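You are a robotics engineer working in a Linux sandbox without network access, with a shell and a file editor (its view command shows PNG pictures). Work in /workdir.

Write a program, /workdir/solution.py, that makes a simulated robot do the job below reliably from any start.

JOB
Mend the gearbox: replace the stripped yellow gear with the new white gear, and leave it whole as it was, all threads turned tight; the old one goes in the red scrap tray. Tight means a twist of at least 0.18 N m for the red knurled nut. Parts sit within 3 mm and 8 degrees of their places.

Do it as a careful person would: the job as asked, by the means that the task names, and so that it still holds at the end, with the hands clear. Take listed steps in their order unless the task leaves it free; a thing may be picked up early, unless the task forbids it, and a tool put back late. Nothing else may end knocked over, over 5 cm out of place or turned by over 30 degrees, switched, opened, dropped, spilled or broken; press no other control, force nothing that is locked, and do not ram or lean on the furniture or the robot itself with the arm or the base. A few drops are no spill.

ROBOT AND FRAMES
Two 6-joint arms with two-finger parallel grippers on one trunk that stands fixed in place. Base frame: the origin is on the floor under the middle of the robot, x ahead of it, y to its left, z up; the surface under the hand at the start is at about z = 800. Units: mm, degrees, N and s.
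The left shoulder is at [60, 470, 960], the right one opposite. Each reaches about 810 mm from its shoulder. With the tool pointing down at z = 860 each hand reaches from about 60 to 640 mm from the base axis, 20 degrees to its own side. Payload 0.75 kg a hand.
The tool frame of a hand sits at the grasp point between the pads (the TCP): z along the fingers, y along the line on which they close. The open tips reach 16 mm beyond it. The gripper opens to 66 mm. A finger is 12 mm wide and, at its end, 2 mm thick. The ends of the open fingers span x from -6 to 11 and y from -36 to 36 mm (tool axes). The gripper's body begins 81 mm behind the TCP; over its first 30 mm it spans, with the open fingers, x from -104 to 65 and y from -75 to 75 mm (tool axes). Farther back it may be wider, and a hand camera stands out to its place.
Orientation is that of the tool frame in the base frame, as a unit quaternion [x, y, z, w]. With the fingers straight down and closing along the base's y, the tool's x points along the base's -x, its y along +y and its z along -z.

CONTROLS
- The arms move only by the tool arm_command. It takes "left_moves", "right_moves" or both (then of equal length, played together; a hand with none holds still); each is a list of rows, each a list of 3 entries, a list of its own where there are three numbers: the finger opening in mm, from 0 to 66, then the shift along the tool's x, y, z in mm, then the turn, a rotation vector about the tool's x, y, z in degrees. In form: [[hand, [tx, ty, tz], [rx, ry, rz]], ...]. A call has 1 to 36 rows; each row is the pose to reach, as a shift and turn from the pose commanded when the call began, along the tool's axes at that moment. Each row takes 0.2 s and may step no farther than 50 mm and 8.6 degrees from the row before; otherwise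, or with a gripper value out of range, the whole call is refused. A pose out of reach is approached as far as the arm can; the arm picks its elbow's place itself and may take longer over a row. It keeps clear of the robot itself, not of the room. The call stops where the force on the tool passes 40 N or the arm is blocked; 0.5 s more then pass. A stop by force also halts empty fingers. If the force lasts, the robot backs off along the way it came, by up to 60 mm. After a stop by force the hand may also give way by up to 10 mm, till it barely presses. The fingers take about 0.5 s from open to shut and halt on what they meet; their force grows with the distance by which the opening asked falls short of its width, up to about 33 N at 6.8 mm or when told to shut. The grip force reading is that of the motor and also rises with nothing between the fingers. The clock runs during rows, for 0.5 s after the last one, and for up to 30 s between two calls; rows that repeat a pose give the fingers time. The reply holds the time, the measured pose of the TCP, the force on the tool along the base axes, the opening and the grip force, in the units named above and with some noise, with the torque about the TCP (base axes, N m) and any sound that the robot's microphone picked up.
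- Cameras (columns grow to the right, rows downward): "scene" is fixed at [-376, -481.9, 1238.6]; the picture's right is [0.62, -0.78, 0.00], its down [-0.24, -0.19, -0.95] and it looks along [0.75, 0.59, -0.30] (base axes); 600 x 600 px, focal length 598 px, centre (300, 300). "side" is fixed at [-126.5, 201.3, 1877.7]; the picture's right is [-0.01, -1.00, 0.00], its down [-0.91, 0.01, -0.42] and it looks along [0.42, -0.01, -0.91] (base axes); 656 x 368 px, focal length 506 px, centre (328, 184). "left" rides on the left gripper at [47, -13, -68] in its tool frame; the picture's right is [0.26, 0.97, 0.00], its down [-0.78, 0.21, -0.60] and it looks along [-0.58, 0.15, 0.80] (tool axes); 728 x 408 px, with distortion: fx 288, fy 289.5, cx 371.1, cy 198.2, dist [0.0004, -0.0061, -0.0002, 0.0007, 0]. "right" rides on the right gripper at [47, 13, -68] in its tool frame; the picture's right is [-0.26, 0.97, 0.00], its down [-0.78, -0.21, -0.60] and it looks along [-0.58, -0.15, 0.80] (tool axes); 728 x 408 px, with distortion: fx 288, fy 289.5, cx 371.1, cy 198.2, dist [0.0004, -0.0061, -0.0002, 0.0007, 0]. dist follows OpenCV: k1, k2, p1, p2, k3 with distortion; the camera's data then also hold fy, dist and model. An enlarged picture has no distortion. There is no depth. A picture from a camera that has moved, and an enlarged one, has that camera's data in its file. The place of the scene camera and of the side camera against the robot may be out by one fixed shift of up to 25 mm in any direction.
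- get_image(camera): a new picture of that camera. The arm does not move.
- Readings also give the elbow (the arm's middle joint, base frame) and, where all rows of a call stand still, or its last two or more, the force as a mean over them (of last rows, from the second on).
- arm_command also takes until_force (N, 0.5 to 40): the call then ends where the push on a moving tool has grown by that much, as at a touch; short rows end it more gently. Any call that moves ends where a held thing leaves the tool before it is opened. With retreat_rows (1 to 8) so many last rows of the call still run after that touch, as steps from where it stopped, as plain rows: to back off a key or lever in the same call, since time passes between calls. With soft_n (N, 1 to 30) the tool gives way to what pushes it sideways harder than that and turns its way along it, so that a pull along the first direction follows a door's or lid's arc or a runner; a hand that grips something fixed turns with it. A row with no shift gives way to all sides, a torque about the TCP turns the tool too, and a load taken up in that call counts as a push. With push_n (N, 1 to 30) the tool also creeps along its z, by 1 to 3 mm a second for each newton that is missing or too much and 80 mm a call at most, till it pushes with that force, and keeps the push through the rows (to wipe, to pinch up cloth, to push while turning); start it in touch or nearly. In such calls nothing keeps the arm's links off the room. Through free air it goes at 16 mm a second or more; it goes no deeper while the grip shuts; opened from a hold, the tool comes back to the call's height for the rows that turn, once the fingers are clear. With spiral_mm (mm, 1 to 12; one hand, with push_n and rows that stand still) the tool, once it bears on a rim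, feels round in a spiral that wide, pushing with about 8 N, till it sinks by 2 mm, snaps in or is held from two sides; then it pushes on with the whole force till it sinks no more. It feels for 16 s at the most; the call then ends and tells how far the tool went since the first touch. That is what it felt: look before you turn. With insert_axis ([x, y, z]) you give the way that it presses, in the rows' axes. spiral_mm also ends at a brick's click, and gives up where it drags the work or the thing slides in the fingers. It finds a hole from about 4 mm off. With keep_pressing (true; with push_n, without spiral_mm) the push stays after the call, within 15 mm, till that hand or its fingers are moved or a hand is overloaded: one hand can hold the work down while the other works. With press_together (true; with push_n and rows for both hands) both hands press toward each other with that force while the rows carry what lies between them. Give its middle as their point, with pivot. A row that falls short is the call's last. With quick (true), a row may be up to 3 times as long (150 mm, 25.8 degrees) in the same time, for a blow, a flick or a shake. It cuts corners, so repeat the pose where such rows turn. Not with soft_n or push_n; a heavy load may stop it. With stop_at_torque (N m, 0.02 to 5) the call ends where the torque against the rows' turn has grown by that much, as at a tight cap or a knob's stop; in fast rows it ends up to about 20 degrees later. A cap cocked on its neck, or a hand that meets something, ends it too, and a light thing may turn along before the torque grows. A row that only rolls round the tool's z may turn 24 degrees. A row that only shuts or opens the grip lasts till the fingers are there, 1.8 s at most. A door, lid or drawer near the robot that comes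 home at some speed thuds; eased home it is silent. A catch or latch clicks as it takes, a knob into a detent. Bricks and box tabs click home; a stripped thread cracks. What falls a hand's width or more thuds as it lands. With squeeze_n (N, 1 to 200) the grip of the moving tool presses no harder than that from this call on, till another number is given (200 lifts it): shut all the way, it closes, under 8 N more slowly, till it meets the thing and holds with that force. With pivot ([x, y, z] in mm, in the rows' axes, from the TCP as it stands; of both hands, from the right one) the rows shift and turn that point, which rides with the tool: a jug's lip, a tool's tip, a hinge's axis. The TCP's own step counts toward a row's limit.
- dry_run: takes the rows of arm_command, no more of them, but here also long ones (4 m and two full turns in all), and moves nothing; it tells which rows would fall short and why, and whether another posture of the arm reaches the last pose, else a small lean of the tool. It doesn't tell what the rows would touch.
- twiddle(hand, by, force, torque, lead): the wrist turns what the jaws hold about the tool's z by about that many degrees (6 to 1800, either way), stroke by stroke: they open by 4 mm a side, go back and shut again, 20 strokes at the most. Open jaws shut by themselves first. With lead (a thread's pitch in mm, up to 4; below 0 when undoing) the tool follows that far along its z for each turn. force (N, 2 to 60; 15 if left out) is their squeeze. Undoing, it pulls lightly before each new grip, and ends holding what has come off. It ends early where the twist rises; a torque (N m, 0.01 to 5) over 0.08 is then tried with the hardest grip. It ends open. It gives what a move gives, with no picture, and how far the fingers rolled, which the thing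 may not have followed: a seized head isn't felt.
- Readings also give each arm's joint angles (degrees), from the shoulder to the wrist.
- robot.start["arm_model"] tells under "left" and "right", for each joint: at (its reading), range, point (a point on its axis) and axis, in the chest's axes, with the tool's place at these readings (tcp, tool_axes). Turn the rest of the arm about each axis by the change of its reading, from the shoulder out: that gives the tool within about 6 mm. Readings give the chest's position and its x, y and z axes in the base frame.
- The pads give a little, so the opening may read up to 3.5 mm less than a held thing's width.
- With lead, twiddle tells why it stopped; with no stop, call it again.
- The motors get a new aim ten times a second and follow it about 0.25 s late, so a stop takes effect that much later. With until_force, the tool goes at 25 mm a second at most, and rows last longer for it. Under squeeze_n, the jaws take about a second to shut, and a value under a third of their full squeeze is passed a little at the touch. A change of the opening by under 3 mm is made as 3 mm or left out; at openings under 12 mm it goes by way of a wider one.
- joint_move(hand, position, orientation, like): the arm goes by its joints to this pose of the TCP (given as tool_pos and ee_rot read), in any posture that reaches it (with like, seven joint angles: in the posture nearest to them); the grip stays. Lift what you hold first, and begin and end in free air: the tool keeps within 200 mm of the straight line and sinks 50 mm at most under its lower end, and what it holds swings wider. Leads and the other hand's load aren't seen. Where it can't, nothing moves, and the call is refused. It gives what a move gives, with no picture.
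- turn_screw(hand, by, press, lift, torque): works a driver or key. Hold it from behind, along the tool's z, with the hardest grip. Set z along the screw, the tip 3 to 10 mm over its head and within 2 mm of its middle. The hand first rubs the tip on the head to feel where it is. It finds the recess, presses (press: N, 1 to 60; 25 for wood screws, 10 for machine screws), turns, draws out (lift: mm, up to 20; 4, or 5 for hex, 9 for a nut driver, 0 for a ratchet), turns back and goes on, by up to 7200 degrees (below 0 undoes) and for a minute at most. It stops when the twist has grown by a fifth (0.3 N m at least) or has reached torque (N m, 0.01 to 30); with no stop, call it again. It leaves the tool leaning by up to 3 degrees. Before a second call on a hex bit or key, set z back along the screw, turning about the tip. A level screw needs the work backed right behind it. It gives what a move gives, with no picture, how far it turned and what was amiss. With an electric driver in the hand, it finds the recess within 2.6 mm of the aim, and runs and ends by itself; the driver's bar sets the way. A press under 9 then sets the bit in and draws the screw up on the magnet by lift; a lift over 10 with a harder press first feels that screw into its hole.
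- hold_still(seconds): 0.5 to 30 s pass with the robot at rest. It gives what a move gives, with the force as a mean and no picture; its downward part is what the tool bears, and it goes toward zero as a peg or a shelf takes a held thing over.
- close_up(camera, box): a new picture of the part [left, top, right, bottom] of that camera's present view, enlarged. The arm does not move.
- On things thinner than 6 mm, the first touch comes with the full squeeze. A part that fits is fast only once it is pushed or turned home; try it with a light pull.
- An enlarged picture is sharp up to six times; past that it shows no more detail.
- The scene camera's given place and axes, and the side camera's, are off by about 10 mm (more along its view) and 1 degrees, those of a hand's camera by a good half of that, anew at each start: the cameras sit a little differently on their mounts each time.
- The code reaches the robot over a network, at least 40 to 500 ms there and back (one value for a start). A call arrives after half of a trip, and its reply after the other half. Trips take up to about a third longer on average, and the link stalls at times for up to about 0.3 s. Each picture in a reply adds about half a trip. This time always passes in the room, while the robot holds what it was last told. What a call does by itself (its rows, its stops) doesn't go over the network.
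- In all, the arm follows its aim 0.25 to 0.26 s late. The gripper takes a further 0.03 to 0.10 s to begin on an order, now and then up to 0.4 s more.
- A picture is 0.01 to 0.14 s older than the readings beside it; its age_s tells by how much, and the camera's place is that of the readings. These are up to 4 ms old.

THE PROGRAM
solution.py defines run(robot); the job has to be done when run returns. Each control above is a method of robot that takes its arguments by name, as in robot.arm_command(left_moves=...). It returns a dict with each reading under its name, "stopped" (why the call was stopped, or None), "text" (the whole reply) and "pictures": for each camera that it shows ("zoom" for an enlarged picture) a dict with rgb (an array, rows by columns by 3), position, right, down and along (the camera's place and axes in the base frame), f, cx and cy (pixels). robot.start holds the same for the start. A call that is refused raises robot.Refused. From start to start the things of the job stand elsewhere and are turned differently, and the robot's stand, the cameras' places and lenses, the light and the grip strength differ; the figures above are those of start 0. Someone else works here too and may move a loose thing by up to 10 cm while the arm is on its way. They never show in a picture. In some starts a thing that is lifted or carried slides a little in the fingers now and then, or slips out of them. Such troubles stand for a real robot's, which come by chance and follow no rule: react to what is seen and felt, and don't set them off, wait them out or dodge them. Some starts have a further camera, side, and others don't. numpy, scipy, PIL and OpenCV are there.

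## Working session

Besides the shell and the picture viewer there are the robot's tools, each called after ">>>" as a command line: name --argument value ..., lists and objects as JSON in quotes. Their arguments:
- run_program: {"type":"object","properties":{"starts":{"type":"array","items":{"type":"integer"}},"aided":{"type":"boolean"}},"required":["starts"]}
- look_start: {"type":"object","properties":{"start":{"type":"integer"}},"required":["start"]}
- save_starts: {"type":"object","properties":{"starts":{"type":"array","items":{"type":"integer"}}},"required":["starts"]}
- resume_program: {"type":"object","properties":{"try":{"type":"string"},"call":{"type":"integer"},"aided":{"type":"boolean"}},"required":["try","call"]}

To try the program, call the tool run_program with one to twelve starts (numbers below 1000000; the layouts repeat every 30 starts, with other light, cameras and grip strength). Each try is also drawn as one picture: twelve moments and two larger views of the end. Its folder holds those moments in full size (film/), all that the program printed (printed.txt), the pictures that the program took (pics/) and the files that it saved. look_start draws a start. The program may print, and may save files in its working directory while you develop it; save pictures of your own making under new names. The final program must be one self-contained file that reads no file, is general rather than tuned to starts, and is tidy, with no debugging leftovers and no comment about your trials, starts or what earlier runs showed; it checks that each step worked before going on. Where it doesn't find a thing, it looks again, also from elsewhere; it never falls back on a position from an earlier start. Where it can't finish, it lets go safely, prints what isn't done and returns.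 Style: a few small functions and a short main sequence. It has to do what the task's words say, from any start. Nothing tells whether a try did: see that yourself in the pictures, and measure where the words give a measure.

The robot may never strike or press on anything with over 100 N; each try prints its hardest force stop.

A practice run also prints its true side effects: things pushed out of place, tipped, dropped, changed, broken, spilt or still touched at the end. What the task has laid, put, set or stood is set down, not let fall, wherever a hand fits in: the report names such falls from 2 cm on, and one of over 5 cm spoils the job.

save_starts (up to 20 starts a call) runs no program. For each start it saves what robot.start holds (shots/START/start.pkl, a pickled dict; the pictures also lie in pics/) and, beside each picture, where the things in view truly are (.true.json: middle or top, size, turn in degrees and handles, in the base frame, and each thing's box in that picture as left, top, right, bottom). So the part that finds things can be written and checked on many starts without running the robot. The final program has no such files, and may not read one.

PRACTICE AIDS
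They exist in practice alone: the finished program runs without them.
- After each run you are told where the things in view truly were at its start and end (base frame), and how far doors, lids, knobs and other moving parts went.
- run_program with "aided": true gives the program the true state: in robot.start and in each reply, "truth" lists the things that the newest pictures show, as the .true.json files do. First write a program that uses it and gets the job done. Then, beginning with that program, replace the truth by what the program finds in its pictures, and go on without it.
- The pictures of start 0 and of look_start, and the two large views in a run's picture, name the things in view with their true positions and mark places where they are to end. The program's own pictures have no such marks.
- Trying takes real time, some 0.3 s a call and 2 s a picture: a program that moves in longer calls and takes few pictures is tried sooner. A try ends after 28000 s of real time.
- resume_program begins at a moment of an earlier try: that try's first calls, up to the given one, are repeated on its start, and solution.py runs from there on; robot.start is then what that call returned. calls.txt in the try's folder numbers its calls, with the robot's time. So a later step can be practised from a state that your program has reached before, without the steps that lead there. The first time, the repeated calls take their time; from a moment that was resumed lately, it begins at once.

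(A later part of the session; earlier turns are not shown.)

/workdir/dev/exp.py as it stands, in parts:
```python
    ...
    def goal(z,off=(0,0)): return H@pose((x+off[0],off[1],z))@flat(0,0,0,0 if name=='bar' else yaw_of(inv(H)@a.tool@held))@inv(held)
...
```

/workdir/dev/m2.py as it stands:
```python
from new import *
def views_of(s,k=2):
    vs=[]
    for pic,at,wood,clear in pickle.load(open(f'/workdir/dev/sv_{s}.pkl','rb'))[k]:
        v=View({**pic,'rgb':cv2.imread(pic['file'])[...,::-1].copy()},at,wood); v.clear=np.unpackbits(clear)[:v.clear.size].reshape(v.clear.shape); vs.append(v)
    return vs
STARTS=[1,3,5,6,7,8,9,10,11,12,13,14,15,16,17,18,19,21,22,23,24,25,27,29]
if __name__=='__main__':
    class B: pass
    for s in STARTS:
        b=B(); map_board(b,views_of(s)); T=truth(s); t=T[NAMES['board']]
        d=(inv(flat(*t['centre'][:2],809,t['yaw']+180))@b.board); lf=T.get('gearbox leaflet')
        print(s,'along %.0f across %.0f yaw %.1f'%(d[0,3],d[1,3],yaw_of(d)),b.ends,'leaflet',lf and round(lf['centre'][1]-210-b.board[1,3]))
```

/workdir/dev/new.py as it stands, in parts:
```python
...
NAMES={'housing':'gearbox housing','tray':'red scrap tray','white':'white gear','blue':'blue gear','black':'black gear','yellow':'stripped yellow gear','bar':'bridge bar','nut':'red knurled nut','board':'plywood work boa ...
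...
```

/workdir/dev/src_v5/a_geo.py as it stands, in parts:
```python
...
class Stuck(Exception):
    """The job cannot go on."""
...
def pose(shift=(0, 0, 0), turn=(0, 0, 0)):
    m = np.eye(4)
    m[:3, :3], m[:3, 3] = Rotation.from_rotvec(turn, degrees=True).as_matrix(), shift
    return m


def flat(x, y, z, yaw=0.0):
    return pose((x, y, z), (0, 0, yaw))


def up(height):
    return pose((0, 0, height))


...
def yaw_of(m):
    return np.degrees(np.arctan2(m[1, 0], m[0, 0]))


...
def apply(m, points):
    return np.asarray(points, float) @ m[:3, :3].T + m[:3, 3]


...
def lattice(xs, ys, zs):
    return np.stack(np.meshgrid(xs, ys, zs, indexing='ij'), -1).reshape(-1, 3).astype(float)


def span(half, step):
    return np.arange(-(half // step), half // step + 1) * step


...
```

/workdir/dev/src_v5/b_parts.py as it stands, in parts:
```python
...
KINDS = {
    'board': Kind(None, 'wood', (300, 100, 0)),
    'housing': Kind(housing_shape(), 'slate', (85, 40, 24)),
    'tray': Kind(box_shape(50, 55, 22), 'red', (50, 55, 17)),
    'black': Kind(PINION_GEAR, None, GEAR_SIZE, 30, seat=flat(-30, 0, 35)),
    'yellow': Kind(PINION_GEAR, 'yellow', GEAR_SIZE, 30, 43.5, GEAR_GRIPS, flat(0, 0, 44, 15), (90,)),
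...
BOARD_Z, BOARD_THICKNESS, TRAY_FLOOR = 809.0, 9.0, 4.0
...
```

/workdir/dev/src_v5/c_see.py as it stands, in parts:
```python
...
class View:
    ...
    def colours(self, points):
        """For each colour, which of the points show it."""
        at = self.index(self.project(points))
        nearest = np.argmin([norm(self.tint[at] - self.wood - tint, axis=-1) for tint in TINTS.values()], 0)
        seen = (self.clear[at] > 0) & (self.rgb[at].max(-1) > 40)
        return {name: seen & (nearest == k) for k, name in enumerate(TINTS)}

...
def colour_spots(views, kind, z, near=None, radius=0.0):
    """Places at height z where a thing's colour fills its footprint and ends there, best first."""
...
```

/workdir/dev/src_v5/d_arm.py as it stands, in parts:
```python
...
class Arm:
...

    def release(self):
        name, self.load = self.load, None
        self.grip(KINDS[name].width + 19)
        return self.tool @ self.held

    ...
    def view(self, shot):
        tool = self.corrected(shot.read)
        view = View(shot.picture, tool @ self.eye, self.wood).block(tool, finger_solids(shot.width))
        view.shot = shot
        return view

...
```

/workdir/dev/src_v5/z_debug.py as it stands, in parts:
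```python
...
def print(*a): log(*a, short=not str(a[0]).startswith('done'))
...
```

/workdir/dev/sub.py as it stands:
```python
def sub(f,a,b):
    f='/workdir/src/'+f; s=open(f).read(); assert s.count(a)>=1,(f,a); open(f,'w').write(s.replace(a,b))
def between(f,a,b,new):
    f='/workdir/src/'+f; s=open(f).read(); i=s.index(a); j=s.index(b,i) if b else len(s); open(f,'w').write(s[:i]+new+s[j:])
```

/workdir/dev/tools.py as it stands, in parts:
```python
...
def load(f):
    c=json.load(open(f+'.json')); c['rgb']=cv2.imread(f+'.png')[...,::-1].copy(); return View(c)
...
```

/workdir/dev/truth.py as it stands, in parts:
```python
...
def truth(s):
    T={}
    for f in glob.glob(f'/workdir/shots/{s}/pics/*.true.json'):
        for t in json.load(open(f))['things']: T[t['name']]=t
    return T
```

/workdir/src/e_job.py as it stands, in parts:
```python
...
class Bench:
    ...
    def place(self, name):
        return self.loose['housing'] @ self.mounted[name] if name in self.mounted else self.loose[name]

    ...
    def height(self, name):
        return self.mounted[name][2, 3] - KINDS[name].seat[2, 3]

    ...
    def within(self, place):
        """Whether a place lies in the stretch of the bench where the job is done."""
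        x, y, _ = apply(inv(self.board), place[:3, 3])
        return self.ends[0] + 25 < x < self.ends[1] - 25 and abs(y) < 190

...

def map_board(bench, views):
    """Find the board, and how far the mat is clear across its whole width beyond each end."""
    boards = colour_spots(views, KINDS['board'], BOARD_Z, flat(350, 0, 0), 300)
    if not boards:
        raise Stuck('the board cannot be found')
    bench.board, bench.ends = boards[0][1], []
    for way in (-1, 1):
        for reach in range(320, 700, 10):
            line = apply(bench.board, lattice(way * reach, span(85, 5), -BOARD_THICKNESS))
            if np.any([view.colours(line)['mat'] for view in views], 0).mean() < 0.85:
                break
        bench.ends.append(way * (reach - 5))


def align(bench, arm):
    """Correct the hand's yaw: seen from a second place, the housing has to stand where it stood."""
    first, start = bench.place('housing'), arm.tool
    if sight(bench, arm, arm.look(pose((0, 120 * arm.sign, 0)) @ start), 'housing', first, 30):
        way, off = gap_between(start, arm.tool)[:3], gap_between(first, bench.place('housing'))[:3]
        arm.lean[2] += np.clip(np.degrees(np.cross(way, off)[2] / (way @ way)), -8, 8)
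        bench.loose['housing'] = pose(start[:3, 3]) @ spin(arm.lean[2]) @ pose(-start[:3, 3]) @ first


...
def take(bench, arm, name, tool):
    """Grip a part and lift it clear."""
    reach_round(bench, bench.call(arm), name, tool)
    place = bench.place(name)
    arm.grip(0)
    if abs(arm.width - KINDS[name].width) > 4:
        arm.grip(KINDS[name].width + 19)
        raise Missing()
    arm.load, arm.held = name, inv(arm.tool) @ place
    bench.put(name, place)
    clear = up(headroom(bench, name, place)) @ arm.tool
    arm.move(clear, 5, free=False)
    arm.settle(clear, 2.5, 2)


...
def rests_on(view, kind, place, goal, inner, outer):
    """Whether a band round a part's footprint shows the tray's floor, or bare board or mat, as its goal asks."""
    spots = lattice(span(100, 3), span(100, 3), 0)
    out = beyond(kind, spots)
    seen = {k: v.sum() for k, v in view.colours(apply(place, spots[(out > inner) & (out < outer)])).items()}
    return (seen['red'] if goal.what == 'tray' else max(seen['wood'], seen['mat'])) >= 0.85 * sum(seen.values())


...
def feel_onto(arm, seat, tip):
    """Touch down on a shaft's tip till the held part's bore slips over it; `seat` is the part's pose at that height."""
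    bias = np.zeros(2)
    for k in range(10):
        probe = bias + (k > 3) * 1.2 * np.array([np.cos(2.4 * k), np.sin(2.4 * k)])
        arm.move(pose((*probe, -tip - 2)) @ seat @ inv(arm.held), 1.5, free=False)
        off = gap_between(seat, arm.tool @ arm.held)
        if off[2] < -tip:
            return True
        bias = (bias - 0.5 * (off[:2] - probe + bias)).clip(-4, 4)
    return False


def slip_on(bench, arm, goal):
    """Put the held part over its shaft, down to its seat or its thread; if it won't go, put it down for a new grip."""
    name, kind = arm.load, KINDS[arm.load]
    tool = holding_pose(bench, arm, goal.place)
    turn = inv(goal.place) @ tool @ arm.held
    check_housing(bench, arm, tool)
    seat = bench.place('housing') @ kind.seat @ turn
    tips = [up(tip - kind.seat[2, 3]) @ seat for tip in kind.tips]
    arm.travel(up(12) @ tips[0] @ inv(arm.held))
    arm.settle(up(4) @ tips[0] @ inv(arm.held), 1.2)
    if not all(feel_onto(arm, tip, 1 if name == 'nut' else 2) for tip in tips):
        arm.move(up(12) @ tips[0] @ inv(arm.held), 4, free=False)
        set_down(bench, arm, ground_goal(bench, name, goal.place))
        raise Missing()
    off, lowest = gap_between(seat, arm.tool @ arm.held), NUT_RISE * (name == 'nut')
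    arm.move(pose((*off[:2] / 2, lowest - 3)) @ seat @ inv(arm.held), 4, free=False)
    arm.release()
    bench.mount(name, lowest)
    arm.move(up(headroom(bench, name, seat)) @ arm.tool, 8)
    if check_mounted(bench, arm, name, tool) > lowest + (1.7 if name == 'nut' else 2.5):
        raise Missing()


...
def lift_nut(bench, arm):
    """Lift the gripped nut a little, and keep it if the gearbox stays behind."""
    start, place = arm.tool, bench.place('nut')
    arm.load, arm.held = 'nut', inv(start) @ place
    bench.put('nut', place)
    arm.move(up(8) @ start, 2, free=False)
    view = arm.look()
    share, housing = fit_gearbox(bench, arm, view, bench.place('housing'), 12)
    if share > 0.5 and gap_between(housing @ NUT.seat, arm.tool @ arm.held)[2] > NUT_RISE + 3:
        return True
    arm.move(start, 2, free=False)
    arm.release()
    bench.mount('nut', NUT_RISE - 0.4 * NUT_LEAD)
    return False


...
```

View /workdir/view/a.png

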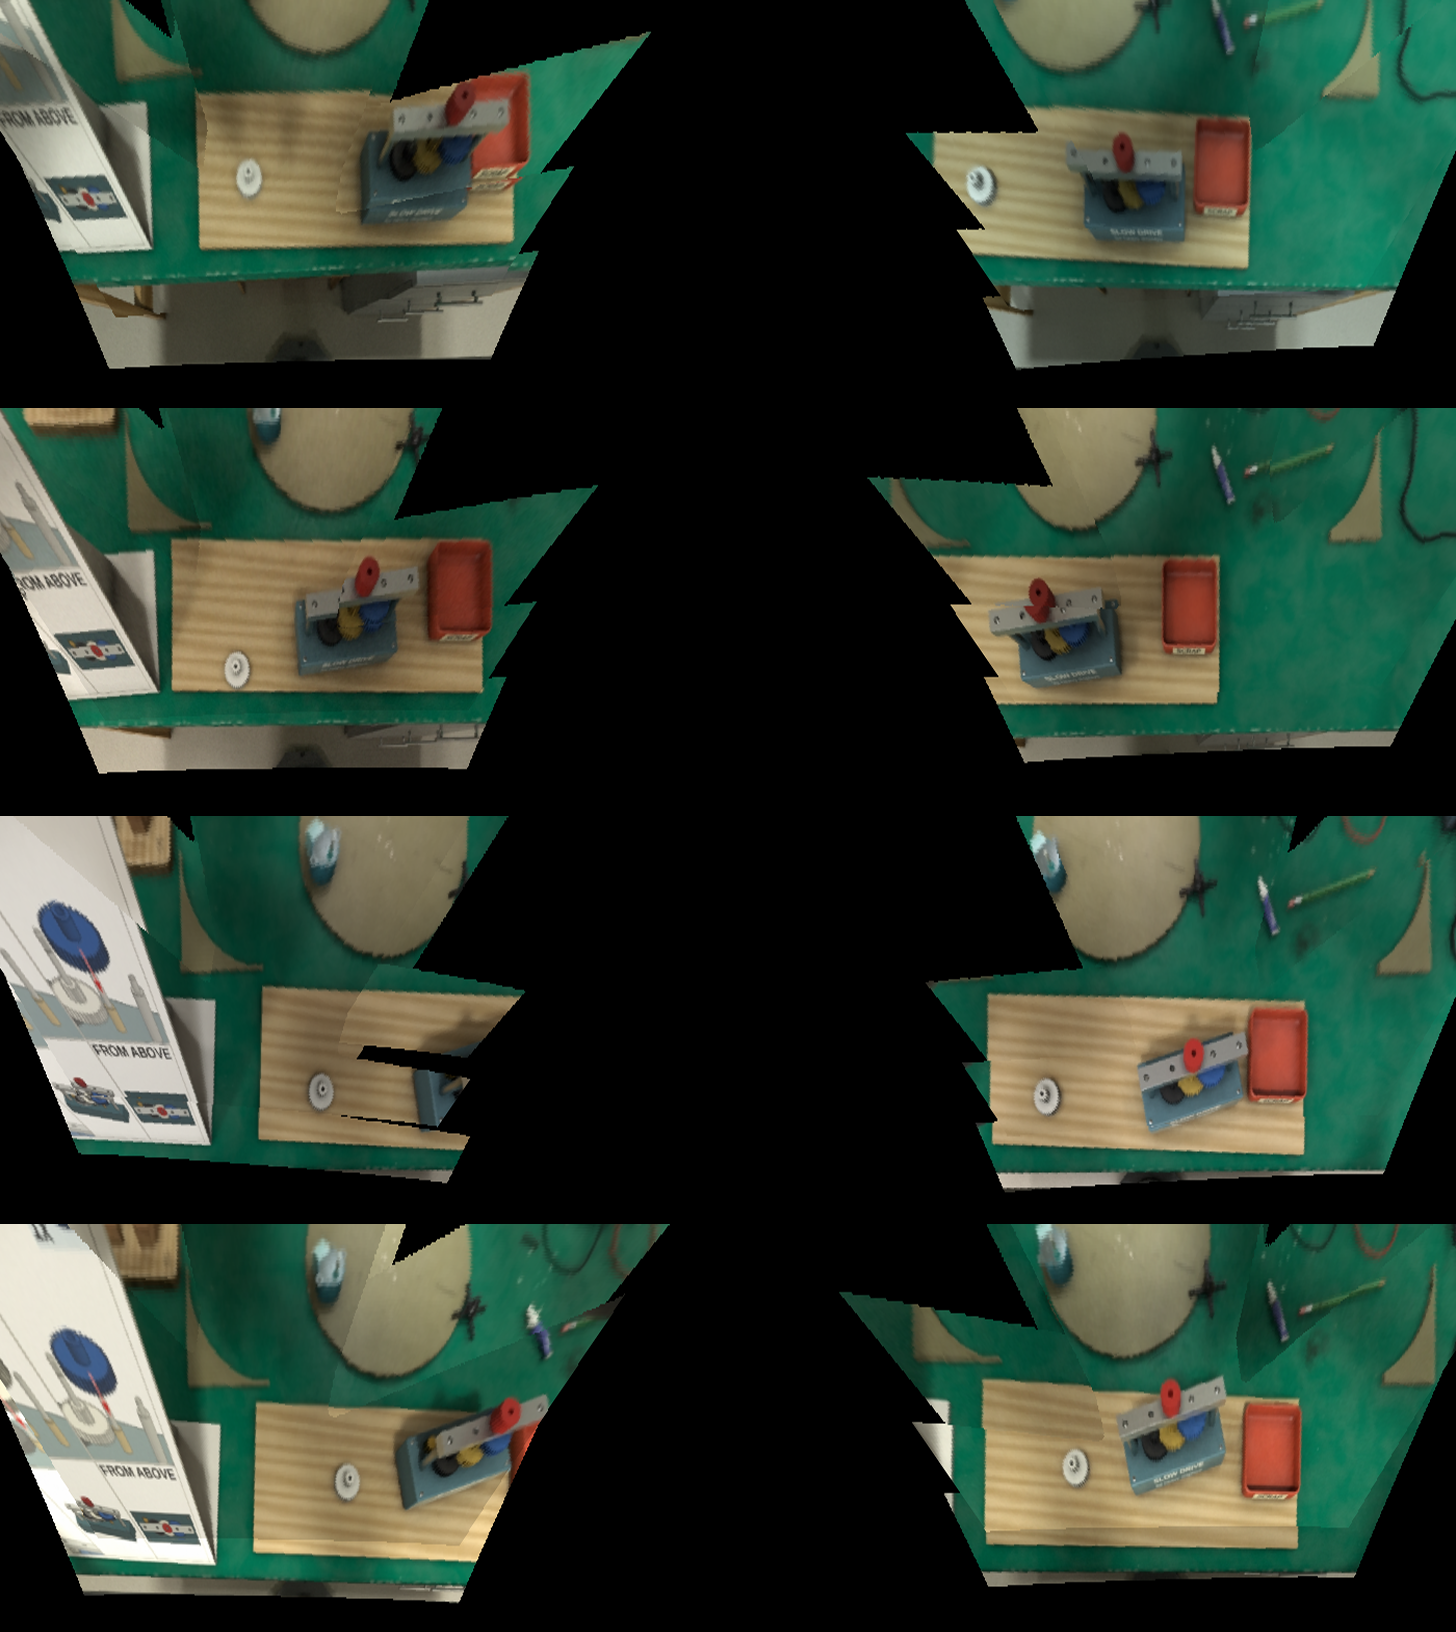

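```bash
cd /workdir && export OMP_NUM_THREADS=1 && python3 - <<'E'
import sys; sys.path.insert(0,'dev')
from sub import *
between('e_job.py','def map_board(','def align(','''def bare_stretch(board, views, way):
    """From where to where, along the board, the mat shows across its whole width beyond one of its ends."""
    near = sorted(views, key=lambda view: norm(view.at[:3, 3] - apply(board, (300 * way, 0, 0))))[:3]
    xs = way * np.arange(260, 700, 5)
    lines = apply(board, lattice(xs, span(80, 5), -BOARD_THICKNESS)).reshape(len(xs), -1, 3)
    bare = np.any([view.colours(lines)['mat'] for view in near], 0).mean(1) > 0.85
    if not bare[:20].any():
        return 305 * way, 315 * way
    first = np.argmax(bare)
    return xs[first], xs[first + np.argmin(np.r_[bare[first:], False]) - 1]


def map_board(bench, views):
    """Find the board, and how far the mat is clear beyond each end."""
    boards = colour_spots(views, KINDS['board'], BOARD_Z, flat(350, 0, 0), 300)
    if not boards:
        raise Stuck('the board cannot be found')
    edges, ends = np.transpose([bare_stretch(boards[0][1], views, way) for way in (-1, 1)])
    bench.board, bench.ends = boards[0][1] @ pose((edges.mean(), 0, 0)), ends - edges.mean()


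''')
E
cd dev; wait; ls brd_* | wc -l; sleep 100; cat > m6.py <<'E'
from m2 import *
class B: pass
for s in STARTS:
    vs=views_of(s); f=f'/workdir/dev/brd_{s}.pkl'
    while not os.path.exists(f): time.sleep(2)
    bd=pickle.load(open(f,'rb')); colour_spots=lambda *a: [(1,bd)]
    globals()['colour_spots']=colour_spots; map_board.__globals__['colour_spots']=colour_spots
    b=B(); map_board(b,vs); T=truth(s); t=T[NAMES['board']]
    d=(inv(flat(*t['centre'][:2],809,t['yaw']+180))@b.board); lf=T.get('gearbox leaflet')
    print(s,'along %.0f across %.0f yaw %.1f'%(d[0,3],d[1,3],yaw_of(d)),b.ends,[bare_stretch(bd,vs,w) for w in (-1,1)])
E
python3 m6.py | sed 's/np.int64//g'
```

```text
4
1 along 6 across 1 yaw 0.3 [-700.  320.] [((-300), (-695)), ((310), (325))]
3 along 3 across 8 yaw -1.7 [-697.5  322.5] [((-305), (-695)), ((310), (325))]
5 along -2 across 5 yaw 0.0 [-670.  310.] [((-300), (-665)), ((310), (315))]
6 along -2 across -1 yaw 0.7 [-495.  400.] [((-325), (-505)), ((305), (390))]
7 along 4 across 8 yaw 0.7 [-657.5  317.5] [((-300), (-655)), ((305), (320))]
8 along -3 across -0 yaw 0.7 [-600.  375.] [((-325), (-610)), ((305), (365))]
9 along 2 across 23 yaw -1.7 [-650.  310.] [((-295), (-645)), ((305), (315))]
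10 along 2 across -3 yaw 0.0 [-687.5  337.5] [((-305), (-685)), ((310), (340))]
11 along -5 across 9 yaw -2.0 [-592.5  352.5] [((-310), (-595)), ((305), (350))]
12 along -6 across 5 yaw 1.0 [-555.  355.] [((-315), (-560)), ((305), (350))]
13 along 10 across 5 yaw -1.0 [-700.  335.] [((-305), (-695)), ((315), (340))]
14 along 4 across 0 yaw 1.3 [-597.5  327.5] [((-305), (-595)), ((310), (330))]
15 along 7 across 2 yaw 0.7 [-700.  335.] [((-305), (-695)), ((315), (340))]
16 along -2 across 7 yaw 0.0 [-630.  335.] [((-305), (-630)), ((305), (335))]
17 along -2 across -1 yaw -0.0 [-577.5  367.5] [((-310), (-590)), ((285), (355))]
18 along 2 across 6 yaw -1.0 [-680.  330.] [((-330), (-695)), ((300), (315))]
19 along -4 across 6 yaw -1.0 [-680.  390.] [((-305), (-680)), ((305), (390))]
21 along -8 across 9 yaw 2.7 [-462.5  372.5] [((-325), (-470)), ((310), (365))]
22 along 0 across -0 yaw -0.3 [-582.5  332.5] [((-305), (-585)), ((300), (330))]
23 along -1 across 7 yaw -1.0 [-645.  320.] [((-315), (-645)), ((315), (320))]
24 along 13 across 3 yaw -1.7 [-635.  400.] [((-335), (-650)), ((305), (385))]
25 along 3 across 8 yaw -0.7 [-685.  325.] [((-310), (-685)), ((310), (325))]
27 along -6 across -1 yaw -0.3 [-592.5  352.5] [((-315), (-595)), ((310), (350))]
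29 along 6 across -4 yaw 0.0 [-662.5  347.5] [((-315), (-665)), ((310), (345))]
```

```bash
cd /workdir && export OMP_NUM_THREADS=1 && python3 - <<'E'
import sys; sys.path.insert(0,'dev')
from sub import *
sub('e_job.py',"and abs(y) < 190","and -190 < y < 112")
sub('e_job.py','''    return (seen['red'] if goal.what == 'tray' else max(seen['wood'], seen['mat'])) >= 0.85 * sum(seen.values())''',
'''    colour = 'red' if goal.what == 'tray' else 'wood' if goal.place[2, 3] > BOARD_Z - BOARD_THICKNESS / 2 else 'mat'
    return seen[colour] >= 0.85 * sum(seen.values())''')
E
awk '$1>=180 && $1<=262' runs/023_start25/log.txt | cut -c1-170; cat dev/pic.py
```

```text
180   find -> white 0.86 (382.5 235.6 809.7 y18.5 t0.2) d[-1.5 -0.4  0.7]
182   spots grey 1.26[448 274   0] 0.34[304 202   0]
183   find -> white 0.92 (448.0 274.0 810.0 y12.7 t0.3) d[ 0.  -0.   0.3]
183   MISSING None [('take', 999), ('reach_round', 991)]
183  take white left tool (447.8 268.0 825.3 y87.7 t15.0) T(444 273 809 y-91 t0 @183)
186   spots grey 1.29[452 276   0] 0.50[474 352   0]
187   find -> white 0.86 (451.5 275.3 813.2 y-16.3 t1.2) d[-0.5 -0.7  3.2]
189   spots grey 1.24[450 274   0]
190   find -> white 0.89 (449.8 274.7 813.1 y-16.9 t1.1) d[-0.2  0.7 -0.2]
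194   reach_round -> part (449.8 274.7 813.1 y-16.9 t0.0) tool (450.1 268.8 828.8 y88.0 t14.9) T(444 273 809 y-91 t0 @194)
196   move err [-1.9  0.8 -3.5  0.3  0.4 -0.1] F[-3.   0.8 -1.4] M0.02 w43.4 slack 124
197  take -> F[ 1.5 -0.4  0. ] M0.00 w43.4
197  slip_on white
202   find -> white 0.32 (363.4 -11.0 922.8 y160.7 t1.0) d[-1.2 -0.9  1.2]
203   find -> white 0.49 (362.2 -10.1 924.3 y174.8 t4.4) d[-2.4  0.   2.8]
203   held white (-0.7 -2.9 16.8 y104.8 t14.9) change [ 0.  0.  0. -0.  0.  0.]
203   find -> box 0.83 (365.0 0.2 806.9 y-106.6 t0.5) d[ 1.   2.7 -2.1]
203   level -> left lean [-2.9 -1.3 -1.5] rise 4.1
206   feel_onto off [-1.   0.4  3.5  0.2  0.1 -0.1]
207    touch [-0.1  0.  -0.8 -0.1 -0.  -0.1] F[ 0.6 -2.2  1. ] M-0.03 w43.4
208    touch [ 0.8 -0.6 -1.1 -0.3 -0.2 -0.1] F[ 3.4 -6.2  2.1] M0.02 w43.4
209    touch [ 0.9 -0.7 -1.  -0.6 -0.3  0.1] F[ 6.2 -8.7  4.2] M-0.01 w43.4
210    touch [-0.1  0.  -1.  -0.4 -0.1  0.1] F[ 3.9 -5.1  3.1] M-0.02 w43.4
211    touch [-0.2  0.1 -1.  -0.4 -0.1  0.1] F[ 5.7 -7.7  3.4] M-0.02 w43.4
212    touch [-0.2  0.6  0.  -0.1 -0.2 -0. ] F[-0.7  1.2  0.3] M0.03 w43.4
213    touch [-0.5  1.1 -0.9 -0.1 -0.  -0.1] F[ 2.1 -1.1  0.8] M-0.07 w43.4
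214    touch [ 0.8 -0.3 -0.7 -0.3 -0.3  0.2] F[ 2.7 -2.1  0.7] M-0.04 w43.4
215    touch [-0.1 -0.5 -0.9 -0.3 -0.2 -0.1] F[ 3.2 -4.6 -0.4] M0.03 w42.9
216    touch [-1.2  0.9 -0.8 -0.3 -0.3 -0.1] F[0.2 0.8 1.3] M-0.06 w42.9
216   feel_onto -> False
217   move err [-1.1  1.7  0.5  0.5  0.1 -0.4] F[-2.5  4.  -1.7] M-0.10 w42.9 slack 51
217   set_down white ground (419.7 196.1 809.0 y91.3 t0.0)
221    find -> white 0.30 (407.9 199.0 924.4 y68.0 t0.8) d[-0.7  1.1  1. ]
222    find -> white 0.29 (407.9 199.0 924.6 y68.0 t0.8) d[-0.8  1.1  1.2]
222    held white (-0.7 -2.9 16.8 y104.8 t14.9) change [ 0.  0.  0. -0.  0.  0.]
224    move err [ 1.5 -1.5  6.9 -0.5 -0.1 -0.1] F[-2.3  1.5  7.2] M0.09 w42.9 slack 93
225    release -> (419.6 188.3 812.2 y60.7 t1.1)
227    spots grey 1.29[422 198   0]
228    find -> white 0.92 (421.3 198.1 811.6 y82.9 t1.2) d[-0.7  0.1  2.3]
228   MISSING None [('slip_on', 1075)]
228  take white left tool (424.1 197.0 828.1 y157.9 t0.0) T(419 194 809 y-21 t0 @228)
231   spots grey 1.29[422 196   0]
232   find -> white 0.90 (423.2 196.4 811.7 y53.5 t0.5) d[1.2 0.4 0.2]
234   spots grey 1.29[422 196   0]
235   find -> white 0.93 (421.5 196.3 811.8 y82.8 t0.3) d[-0.5  0.3  0.1]
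240   reach_round -> part (421.5 196.3 811.8 y52.8 t0.0) tool (423.8 195.2 828.8 y157.6 t0.2) T(419 194 809 y-21 t0 @240)
242   move err [-0.1 -0.  -1.   0.1  0.1  0.1] F[ 3.9 -2.6 -1.5] M0.02 w43.4 slack 131
242  take -> F[ 3.9 -2.6 -1.5] M0.02 w43.4
242  slip_on white
246   find -> white 0.87 (367.0 -6.2 920.7 y178.3 t0.6) d[0.8 0.1 0.1]
246   held white (3.3 0.0 17.0 y105.1 t0.3) change [-0.3 -0.7 -0.1  0.1  0.2  0.3]
246   find -> box 0.85 (369.2 -0.2 812.3 y-105.6 t0.6) d[ 3.6 -1.3  3.3]
246   level -> left lean [-3.2 -0.8 -1.5] rise 0.8
248   feel_onto off [-0.7 -0.4  2.8  0.2  0.1 -0.1]
249    touch [-0.1 -0.5 -4.4 -0.2 -0.2  0.1] F[ 4.7 -7.4  1.1] M-0.13 w43.4
249   feel_onto -> True
250   move err [-0.4 -2.3 33.3 -2.  -0.8  0.3] F[-11.7  17.4  19.3] M-0.02 w43.4 slack 29
251   release -> (368.6 -2.3 858.6 y149.5 t1.0)
254   find -> box 0.87 (367.4 0.2 808.3 y-105.8 t0.2) d[-0.5 -0.2 -0.7]
254   level -> left lean [-3.1 -0.9 -1.5] rise 1.4
255   find -> white 0.78 (367.8 0.1 852.4 y-88.8 t0.4) d[ 0.   0.1 -0.6]
255   check_mounted -> white -0.6 T(364 -1 853 y75 t0 @255) T(364 -1 809 y-107 t0 @255)
255  done: fit the white gear
255  take blue right tool (328.7 -341.4 814.9 y-133.4 t0.0) T(327 -344 800 y-130 t0 @255)
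260   spots blue 1.26[ 324 -342    0]
261   find -> blue 0.91 (325.0 -341.4 798.5 y-117.2 t0.3) d[1.  0.6 0.1]
# pic.py RUN START calls... : show recorded pictures of those calls
from replay import *
d,s0,calls,moves=open_run(*sys.argv[1:3]); ims=[]
for k in map(int,sys.argv[3:]):
    for p in calls[k-1][2]['pictures'].values():
        im=cv2.imread(p['file']); cv2.putText(im,str(k),(5,400),0,.6,(0,255,255),2); ims.append(im)
mont(ims,2)
```

```bash
cd /workdir/dev && export OMP_NUM_THREADS=1 && python3 pic.py 023 25 189 190 201 202 220 221 245 246
```

```text
(no output)
```

View /workdir/view/a.png

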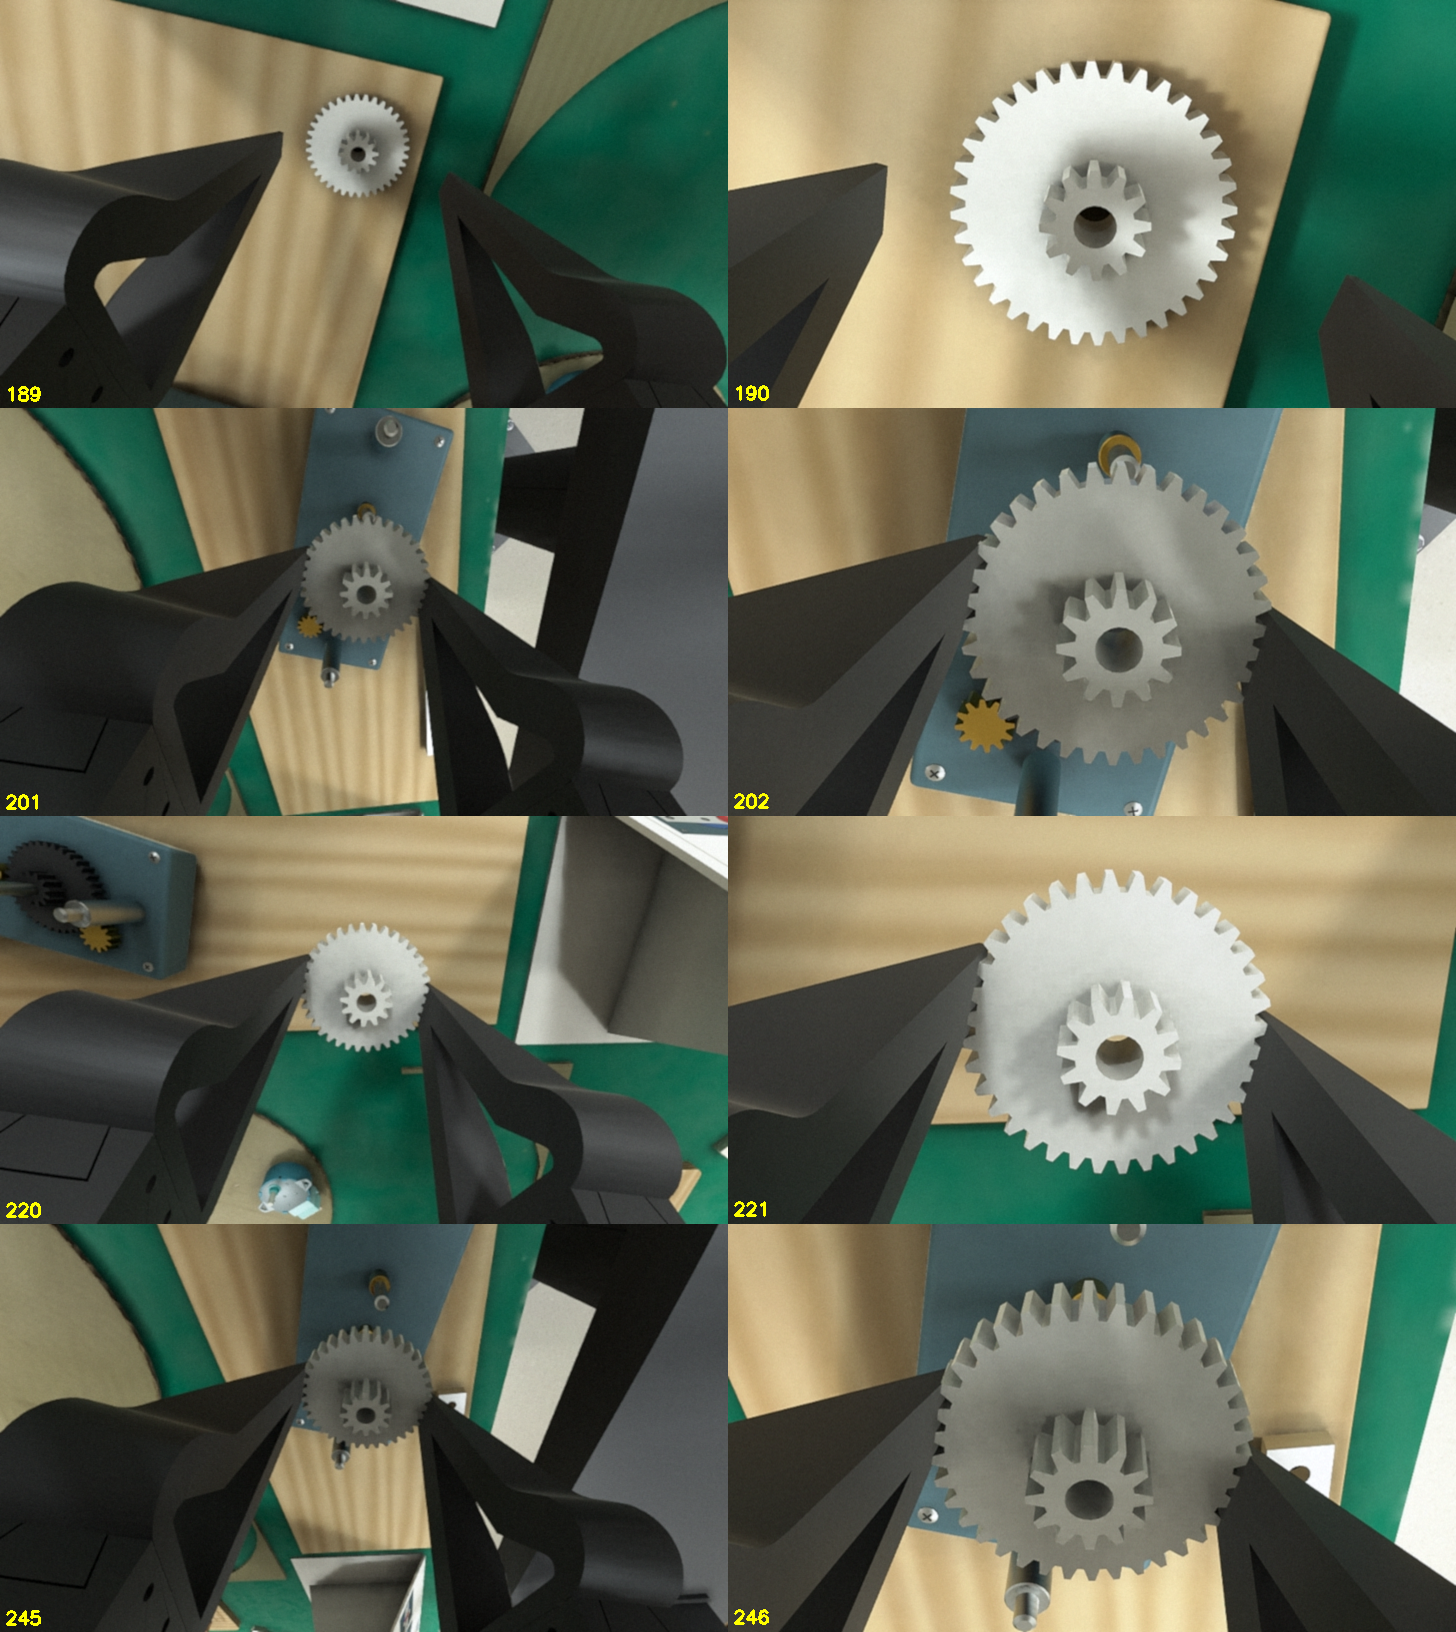

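```bash
cd /workdir && for d in runs/022_* runs/023_*; do echo -n "$d: "; grep -A1 "feel_onto -> True" $d/log.txt | grep "move err" | sed 's/.*move err \[\(.*\)\] F\[\(.*\)\] M.*/\1/' | awk '{printf "%s ", $3}'; echo; done; grep -h "feel_onto ->" runs/023_*/log.txt | awk '{print $NF}' | sort | uniq -c; grep -c touch runs/023_*/log.txt
```

```text
runs/022_start5: 1.5 2.4 1.8 3. 
runs/022_start9: 34. 4.2 2.7 3.3 
runs/023_start15: 3.2 2.8 2.5 3.3 
runs/023_start16: 38.7 2.2 2.4 2.8 
runs/023_start17: 2. 1.8 2.2 2.7 
runs/023_start18: 1.9 3. 1.7 3.4 
runs/023_start19: 1.8 2.3 2.2 3. 
runs/023_start21: 3.4 2.7 2.1 3.5 
runs/023_start22: 
runs/023_start23: 4. 2.7 2.5 2.9 
runs/023_start24: 
runs/023_start25: 33.3 2.8 3.3 3.4 
runs/023_start27: 33.4 3.1 6.8 3. 
runs/023_start29: 2.3 2.2 2.4 2.7 
      1 False
     50 True
runs/023_start15/log.txt:5
runs/023_start16/log.txt:11
runs/023_start17/log.txt:8
runs/023_start18/log.txt:7
runs/023_start19/log.txt:6
runs/023_start21/log.txt:15
runs/023_start22/log.txt:0
runs/023_start23/log.txt:8
runs/023_start24/log.txt:0
runs/023_start25/log.txt:16
runs/023_start27/log.txt:10
runs/023_start29/log.txt:6
```

```bash
cd /workdir && for d in runs/022_start9 runs/023_start16 runs/023_start27 runs/023_start15; do echo "$d: "; grep -A16 "slip_on white" $d/log.txt | grep -v "find\|level" | cut -c1-150|head -14; done; sed -n 249,251p runs/023_start25/calls.txt | cut -c1-600
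```

```text
runs/022_start9: 
202  slip_on white
204   move err [ -1.2   1.4 -17.7  -0.1   0.5   0.2] F[ 3.8 -5.6  1.3] M0.00 w43.4 slack 24
205   move err [  8.2 -13.7   3.   -1.7  -1.9   0.4] F[ 0.7 -0.4 -0.6] M0.02 w43.4 slack 24
207   held white (4.0 0.1 17.5 y119.1 t15.8) change [-0.7  1.3  0.1 -0.9  0.3  0.2]
208   move err [ 7.6 -8.2  1.  -1.5 -1.4  0.1] F[  8.2 -11.    1.5] M0.02 w43.4 slack 13
209   move err [ 4.7 -7.1  7.8 -1.7 -1.2  0.2] F[-5.1  6.6 -2.8] M0.08 w43.4 slack 15
212   feel_onto off [ 2.2 -4.   7.2 -1.  -0.6  0. ]
213    touch [ 0.5 -0.8  2.6 -0.4 -0.4 -0. ] F[-7.1  9.9 -2.3] M0.04 w43.4
214    touch [ 0.7 -1.6 -0.1 -0.5 -0.5  0.1] F[-5.2  9.  -2.5] M-0.04 w43.4
215    touch [ 0.5 -1.2 -0.2 -0.6 -0.5 -0. ] F[ 2.5 -3.   0.6] M0.04 w43.4
216    touch [-0.5  0.4 -0.9 -0.3 -0.3 -0.1] F[-5.1  7.2 -2.4] M-0.02 w43.4
217    touch [ 1.  -0.4 -3.  -0.6 -0.5  0.1] F[ 8.7 -9.6 -0.5] M0.05 w43.4
217   feel_onto -> True
218   move err [ 0.9 -4.2 34.  -2.4 -1.1 -0.1] F[-11.   17.1  16.6] M0.01 w43.4 slack 26
runs/023_start16: 
187  slip_on white
192   held white (0.1 0.1 20.5 y62.2 t22.1) change [-0.6  1.   2.   0.  -2.1  0.2]
194   feel_onto off [-1.   0.1  4.8  0.1  0.2 -0. ]
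195    touch [-0.2 -0.1 -3.  -0.1  0.3 -0.1] F[ 6.4 -8.8  0.2] M0.02 w42.1
195   feel_onto -> True
196   move err [ 3.1 -2.6 38.7 -2.9 -1.   0.5] F[-2.3  7.6 22.1] M0.09 w42.1 slack 26
197   release -> (392.8 -68.9 887.7 y-162.7 t3.2)
201   check_mounted -> white -1.4 T(392 -62 853 y-45 t0 @201) T(392 -62 809 y-118 t0 @201)
201  done: fit the white gear
201  take blue right tool (392.8 -339.6 817.2 y-74.9 t0.0) T(393 -344 800 y119 t0 @201)
206   spots blue 1.20[ 392 -340    0]
runs/023_start27: 
184  slip_on white
188   held white (5.2 -0.1 17.1 y-134.5 t10.5) change [ 0.5 -0.6 -0.6 -0.   0.4  0. ]
192   feel_onto off [-0.2  0.1  4.8  0.1 -0.  -0.1]
193    touch [ 0.1  0.4 -0.7  0.3 -0.2  0.1] F[4.9 5.  5.1] M-0.04 w43.6
194    touch [-0.1 -0.5 -3.5  0.2 -0.3  0.1] F[1.8 1.9 0.8] M-0.04 w43.6
194   feel_onto -> True
195   move err [ 1.1  3.  33.4  2.1 -1.2  0.2] F[-10.2 -14.5  23.6] M-0.08 w43.6 slack 75
196   release -> (370.1 -27.4 883.4 y51.2 t2.5)
200   check_mounted -> white -0.7 T(366 -26 853 y-115 t0 @200) T(366 -26 809 y-84 t0 @200)
200  done: fit the white gear
200  take blue right tool (373.2 -155.3 825.0 y-78.0 t0.0) T(372 -152 809 y-77 t0 @200)
runs/023_start15: 
181  slip_on white
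185   held white (4.1 0.1 16.9 y159.1 t0.5) change [ 0.5  0.3  0.3 -0.3 -0.3 -5.9]
188   feel_onto off [-1.1  0.3  3.7  0.1  0.4 -0.1]
189    touch [ 0.9 -0.6 -3.9  0.2 -0.1  0.3] F[ 1.9 -3.1  0.1] M0.02 w43.2
189   feel_onto -> True
190   move err [ 1.  -0.8  3.2  0.1  0.   0.1] F[-0.6  0.7  3. ] M-0.02 w43.2 slack 160
191   release -> (335.6 134.1 853.2 y102.7 t0.1)
195   check_mounted -> white 0.5 T(336 134 853 y-94 t0 @195) T(336 135 809 y-94 t0 @195)
195  done: fit the white gear
195  take blue left tool (282.9 -16.1 825.3 y105.4 t0.0) T(282 -14 809 y104 t0 @195)
197   spots blue 1.22[282 -12   0]
249 652.7 s arm_command
250 656.6 s arm_command
251 657.9 s arm_command
```

```bash
cd /workdir && export OMP_NUM_THREADS=1 && python3 - <<'E'
import sys; sys.path.insert(0,'dev')
from sub import *
sub('d_arm.py','''    def release(self):''','''    def hold(self, name, place):
        """Note that the fingers have shut on a part at a place, which centres it between them."""
        held = inv(self.tool) @ place
        self.load, self.held = name, pose((0, -held[1, 3], 0)) @ held

    def release(self):''')
sub('e_job.py',"    arm.load, arm.held = name, inv(arm.tool) @ place\n","    arm.hold(name, place)\n")
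sub('e_job.py',"    arm.load, arm.held = 'nut', inv(start) @ place\n","    arm.hold('nut', place)\n")
sub('e_job.py','''    tips = [up(tip - kind.seat[2, 3]) @ seat for tip in kind.tips]
''','''    heights = np.subtract(kind.tips, kind.seat[2, 3])
    tips = [up(height) @ seat for height in (*heights, *np.arange(heights[-1] - 12, 12, -12))]
''')
sub('e_job.py','''"""Touch down on a shaft's tip till the held part's bore slips over it; `seat` is the part's pose at that height."""''',
'''"""Lower the held part to `tip` mm under a pose on its shaft, feeling round for the way where it touches."""''')
E
sh mk.sh
```

```text
1354 solution.py
```

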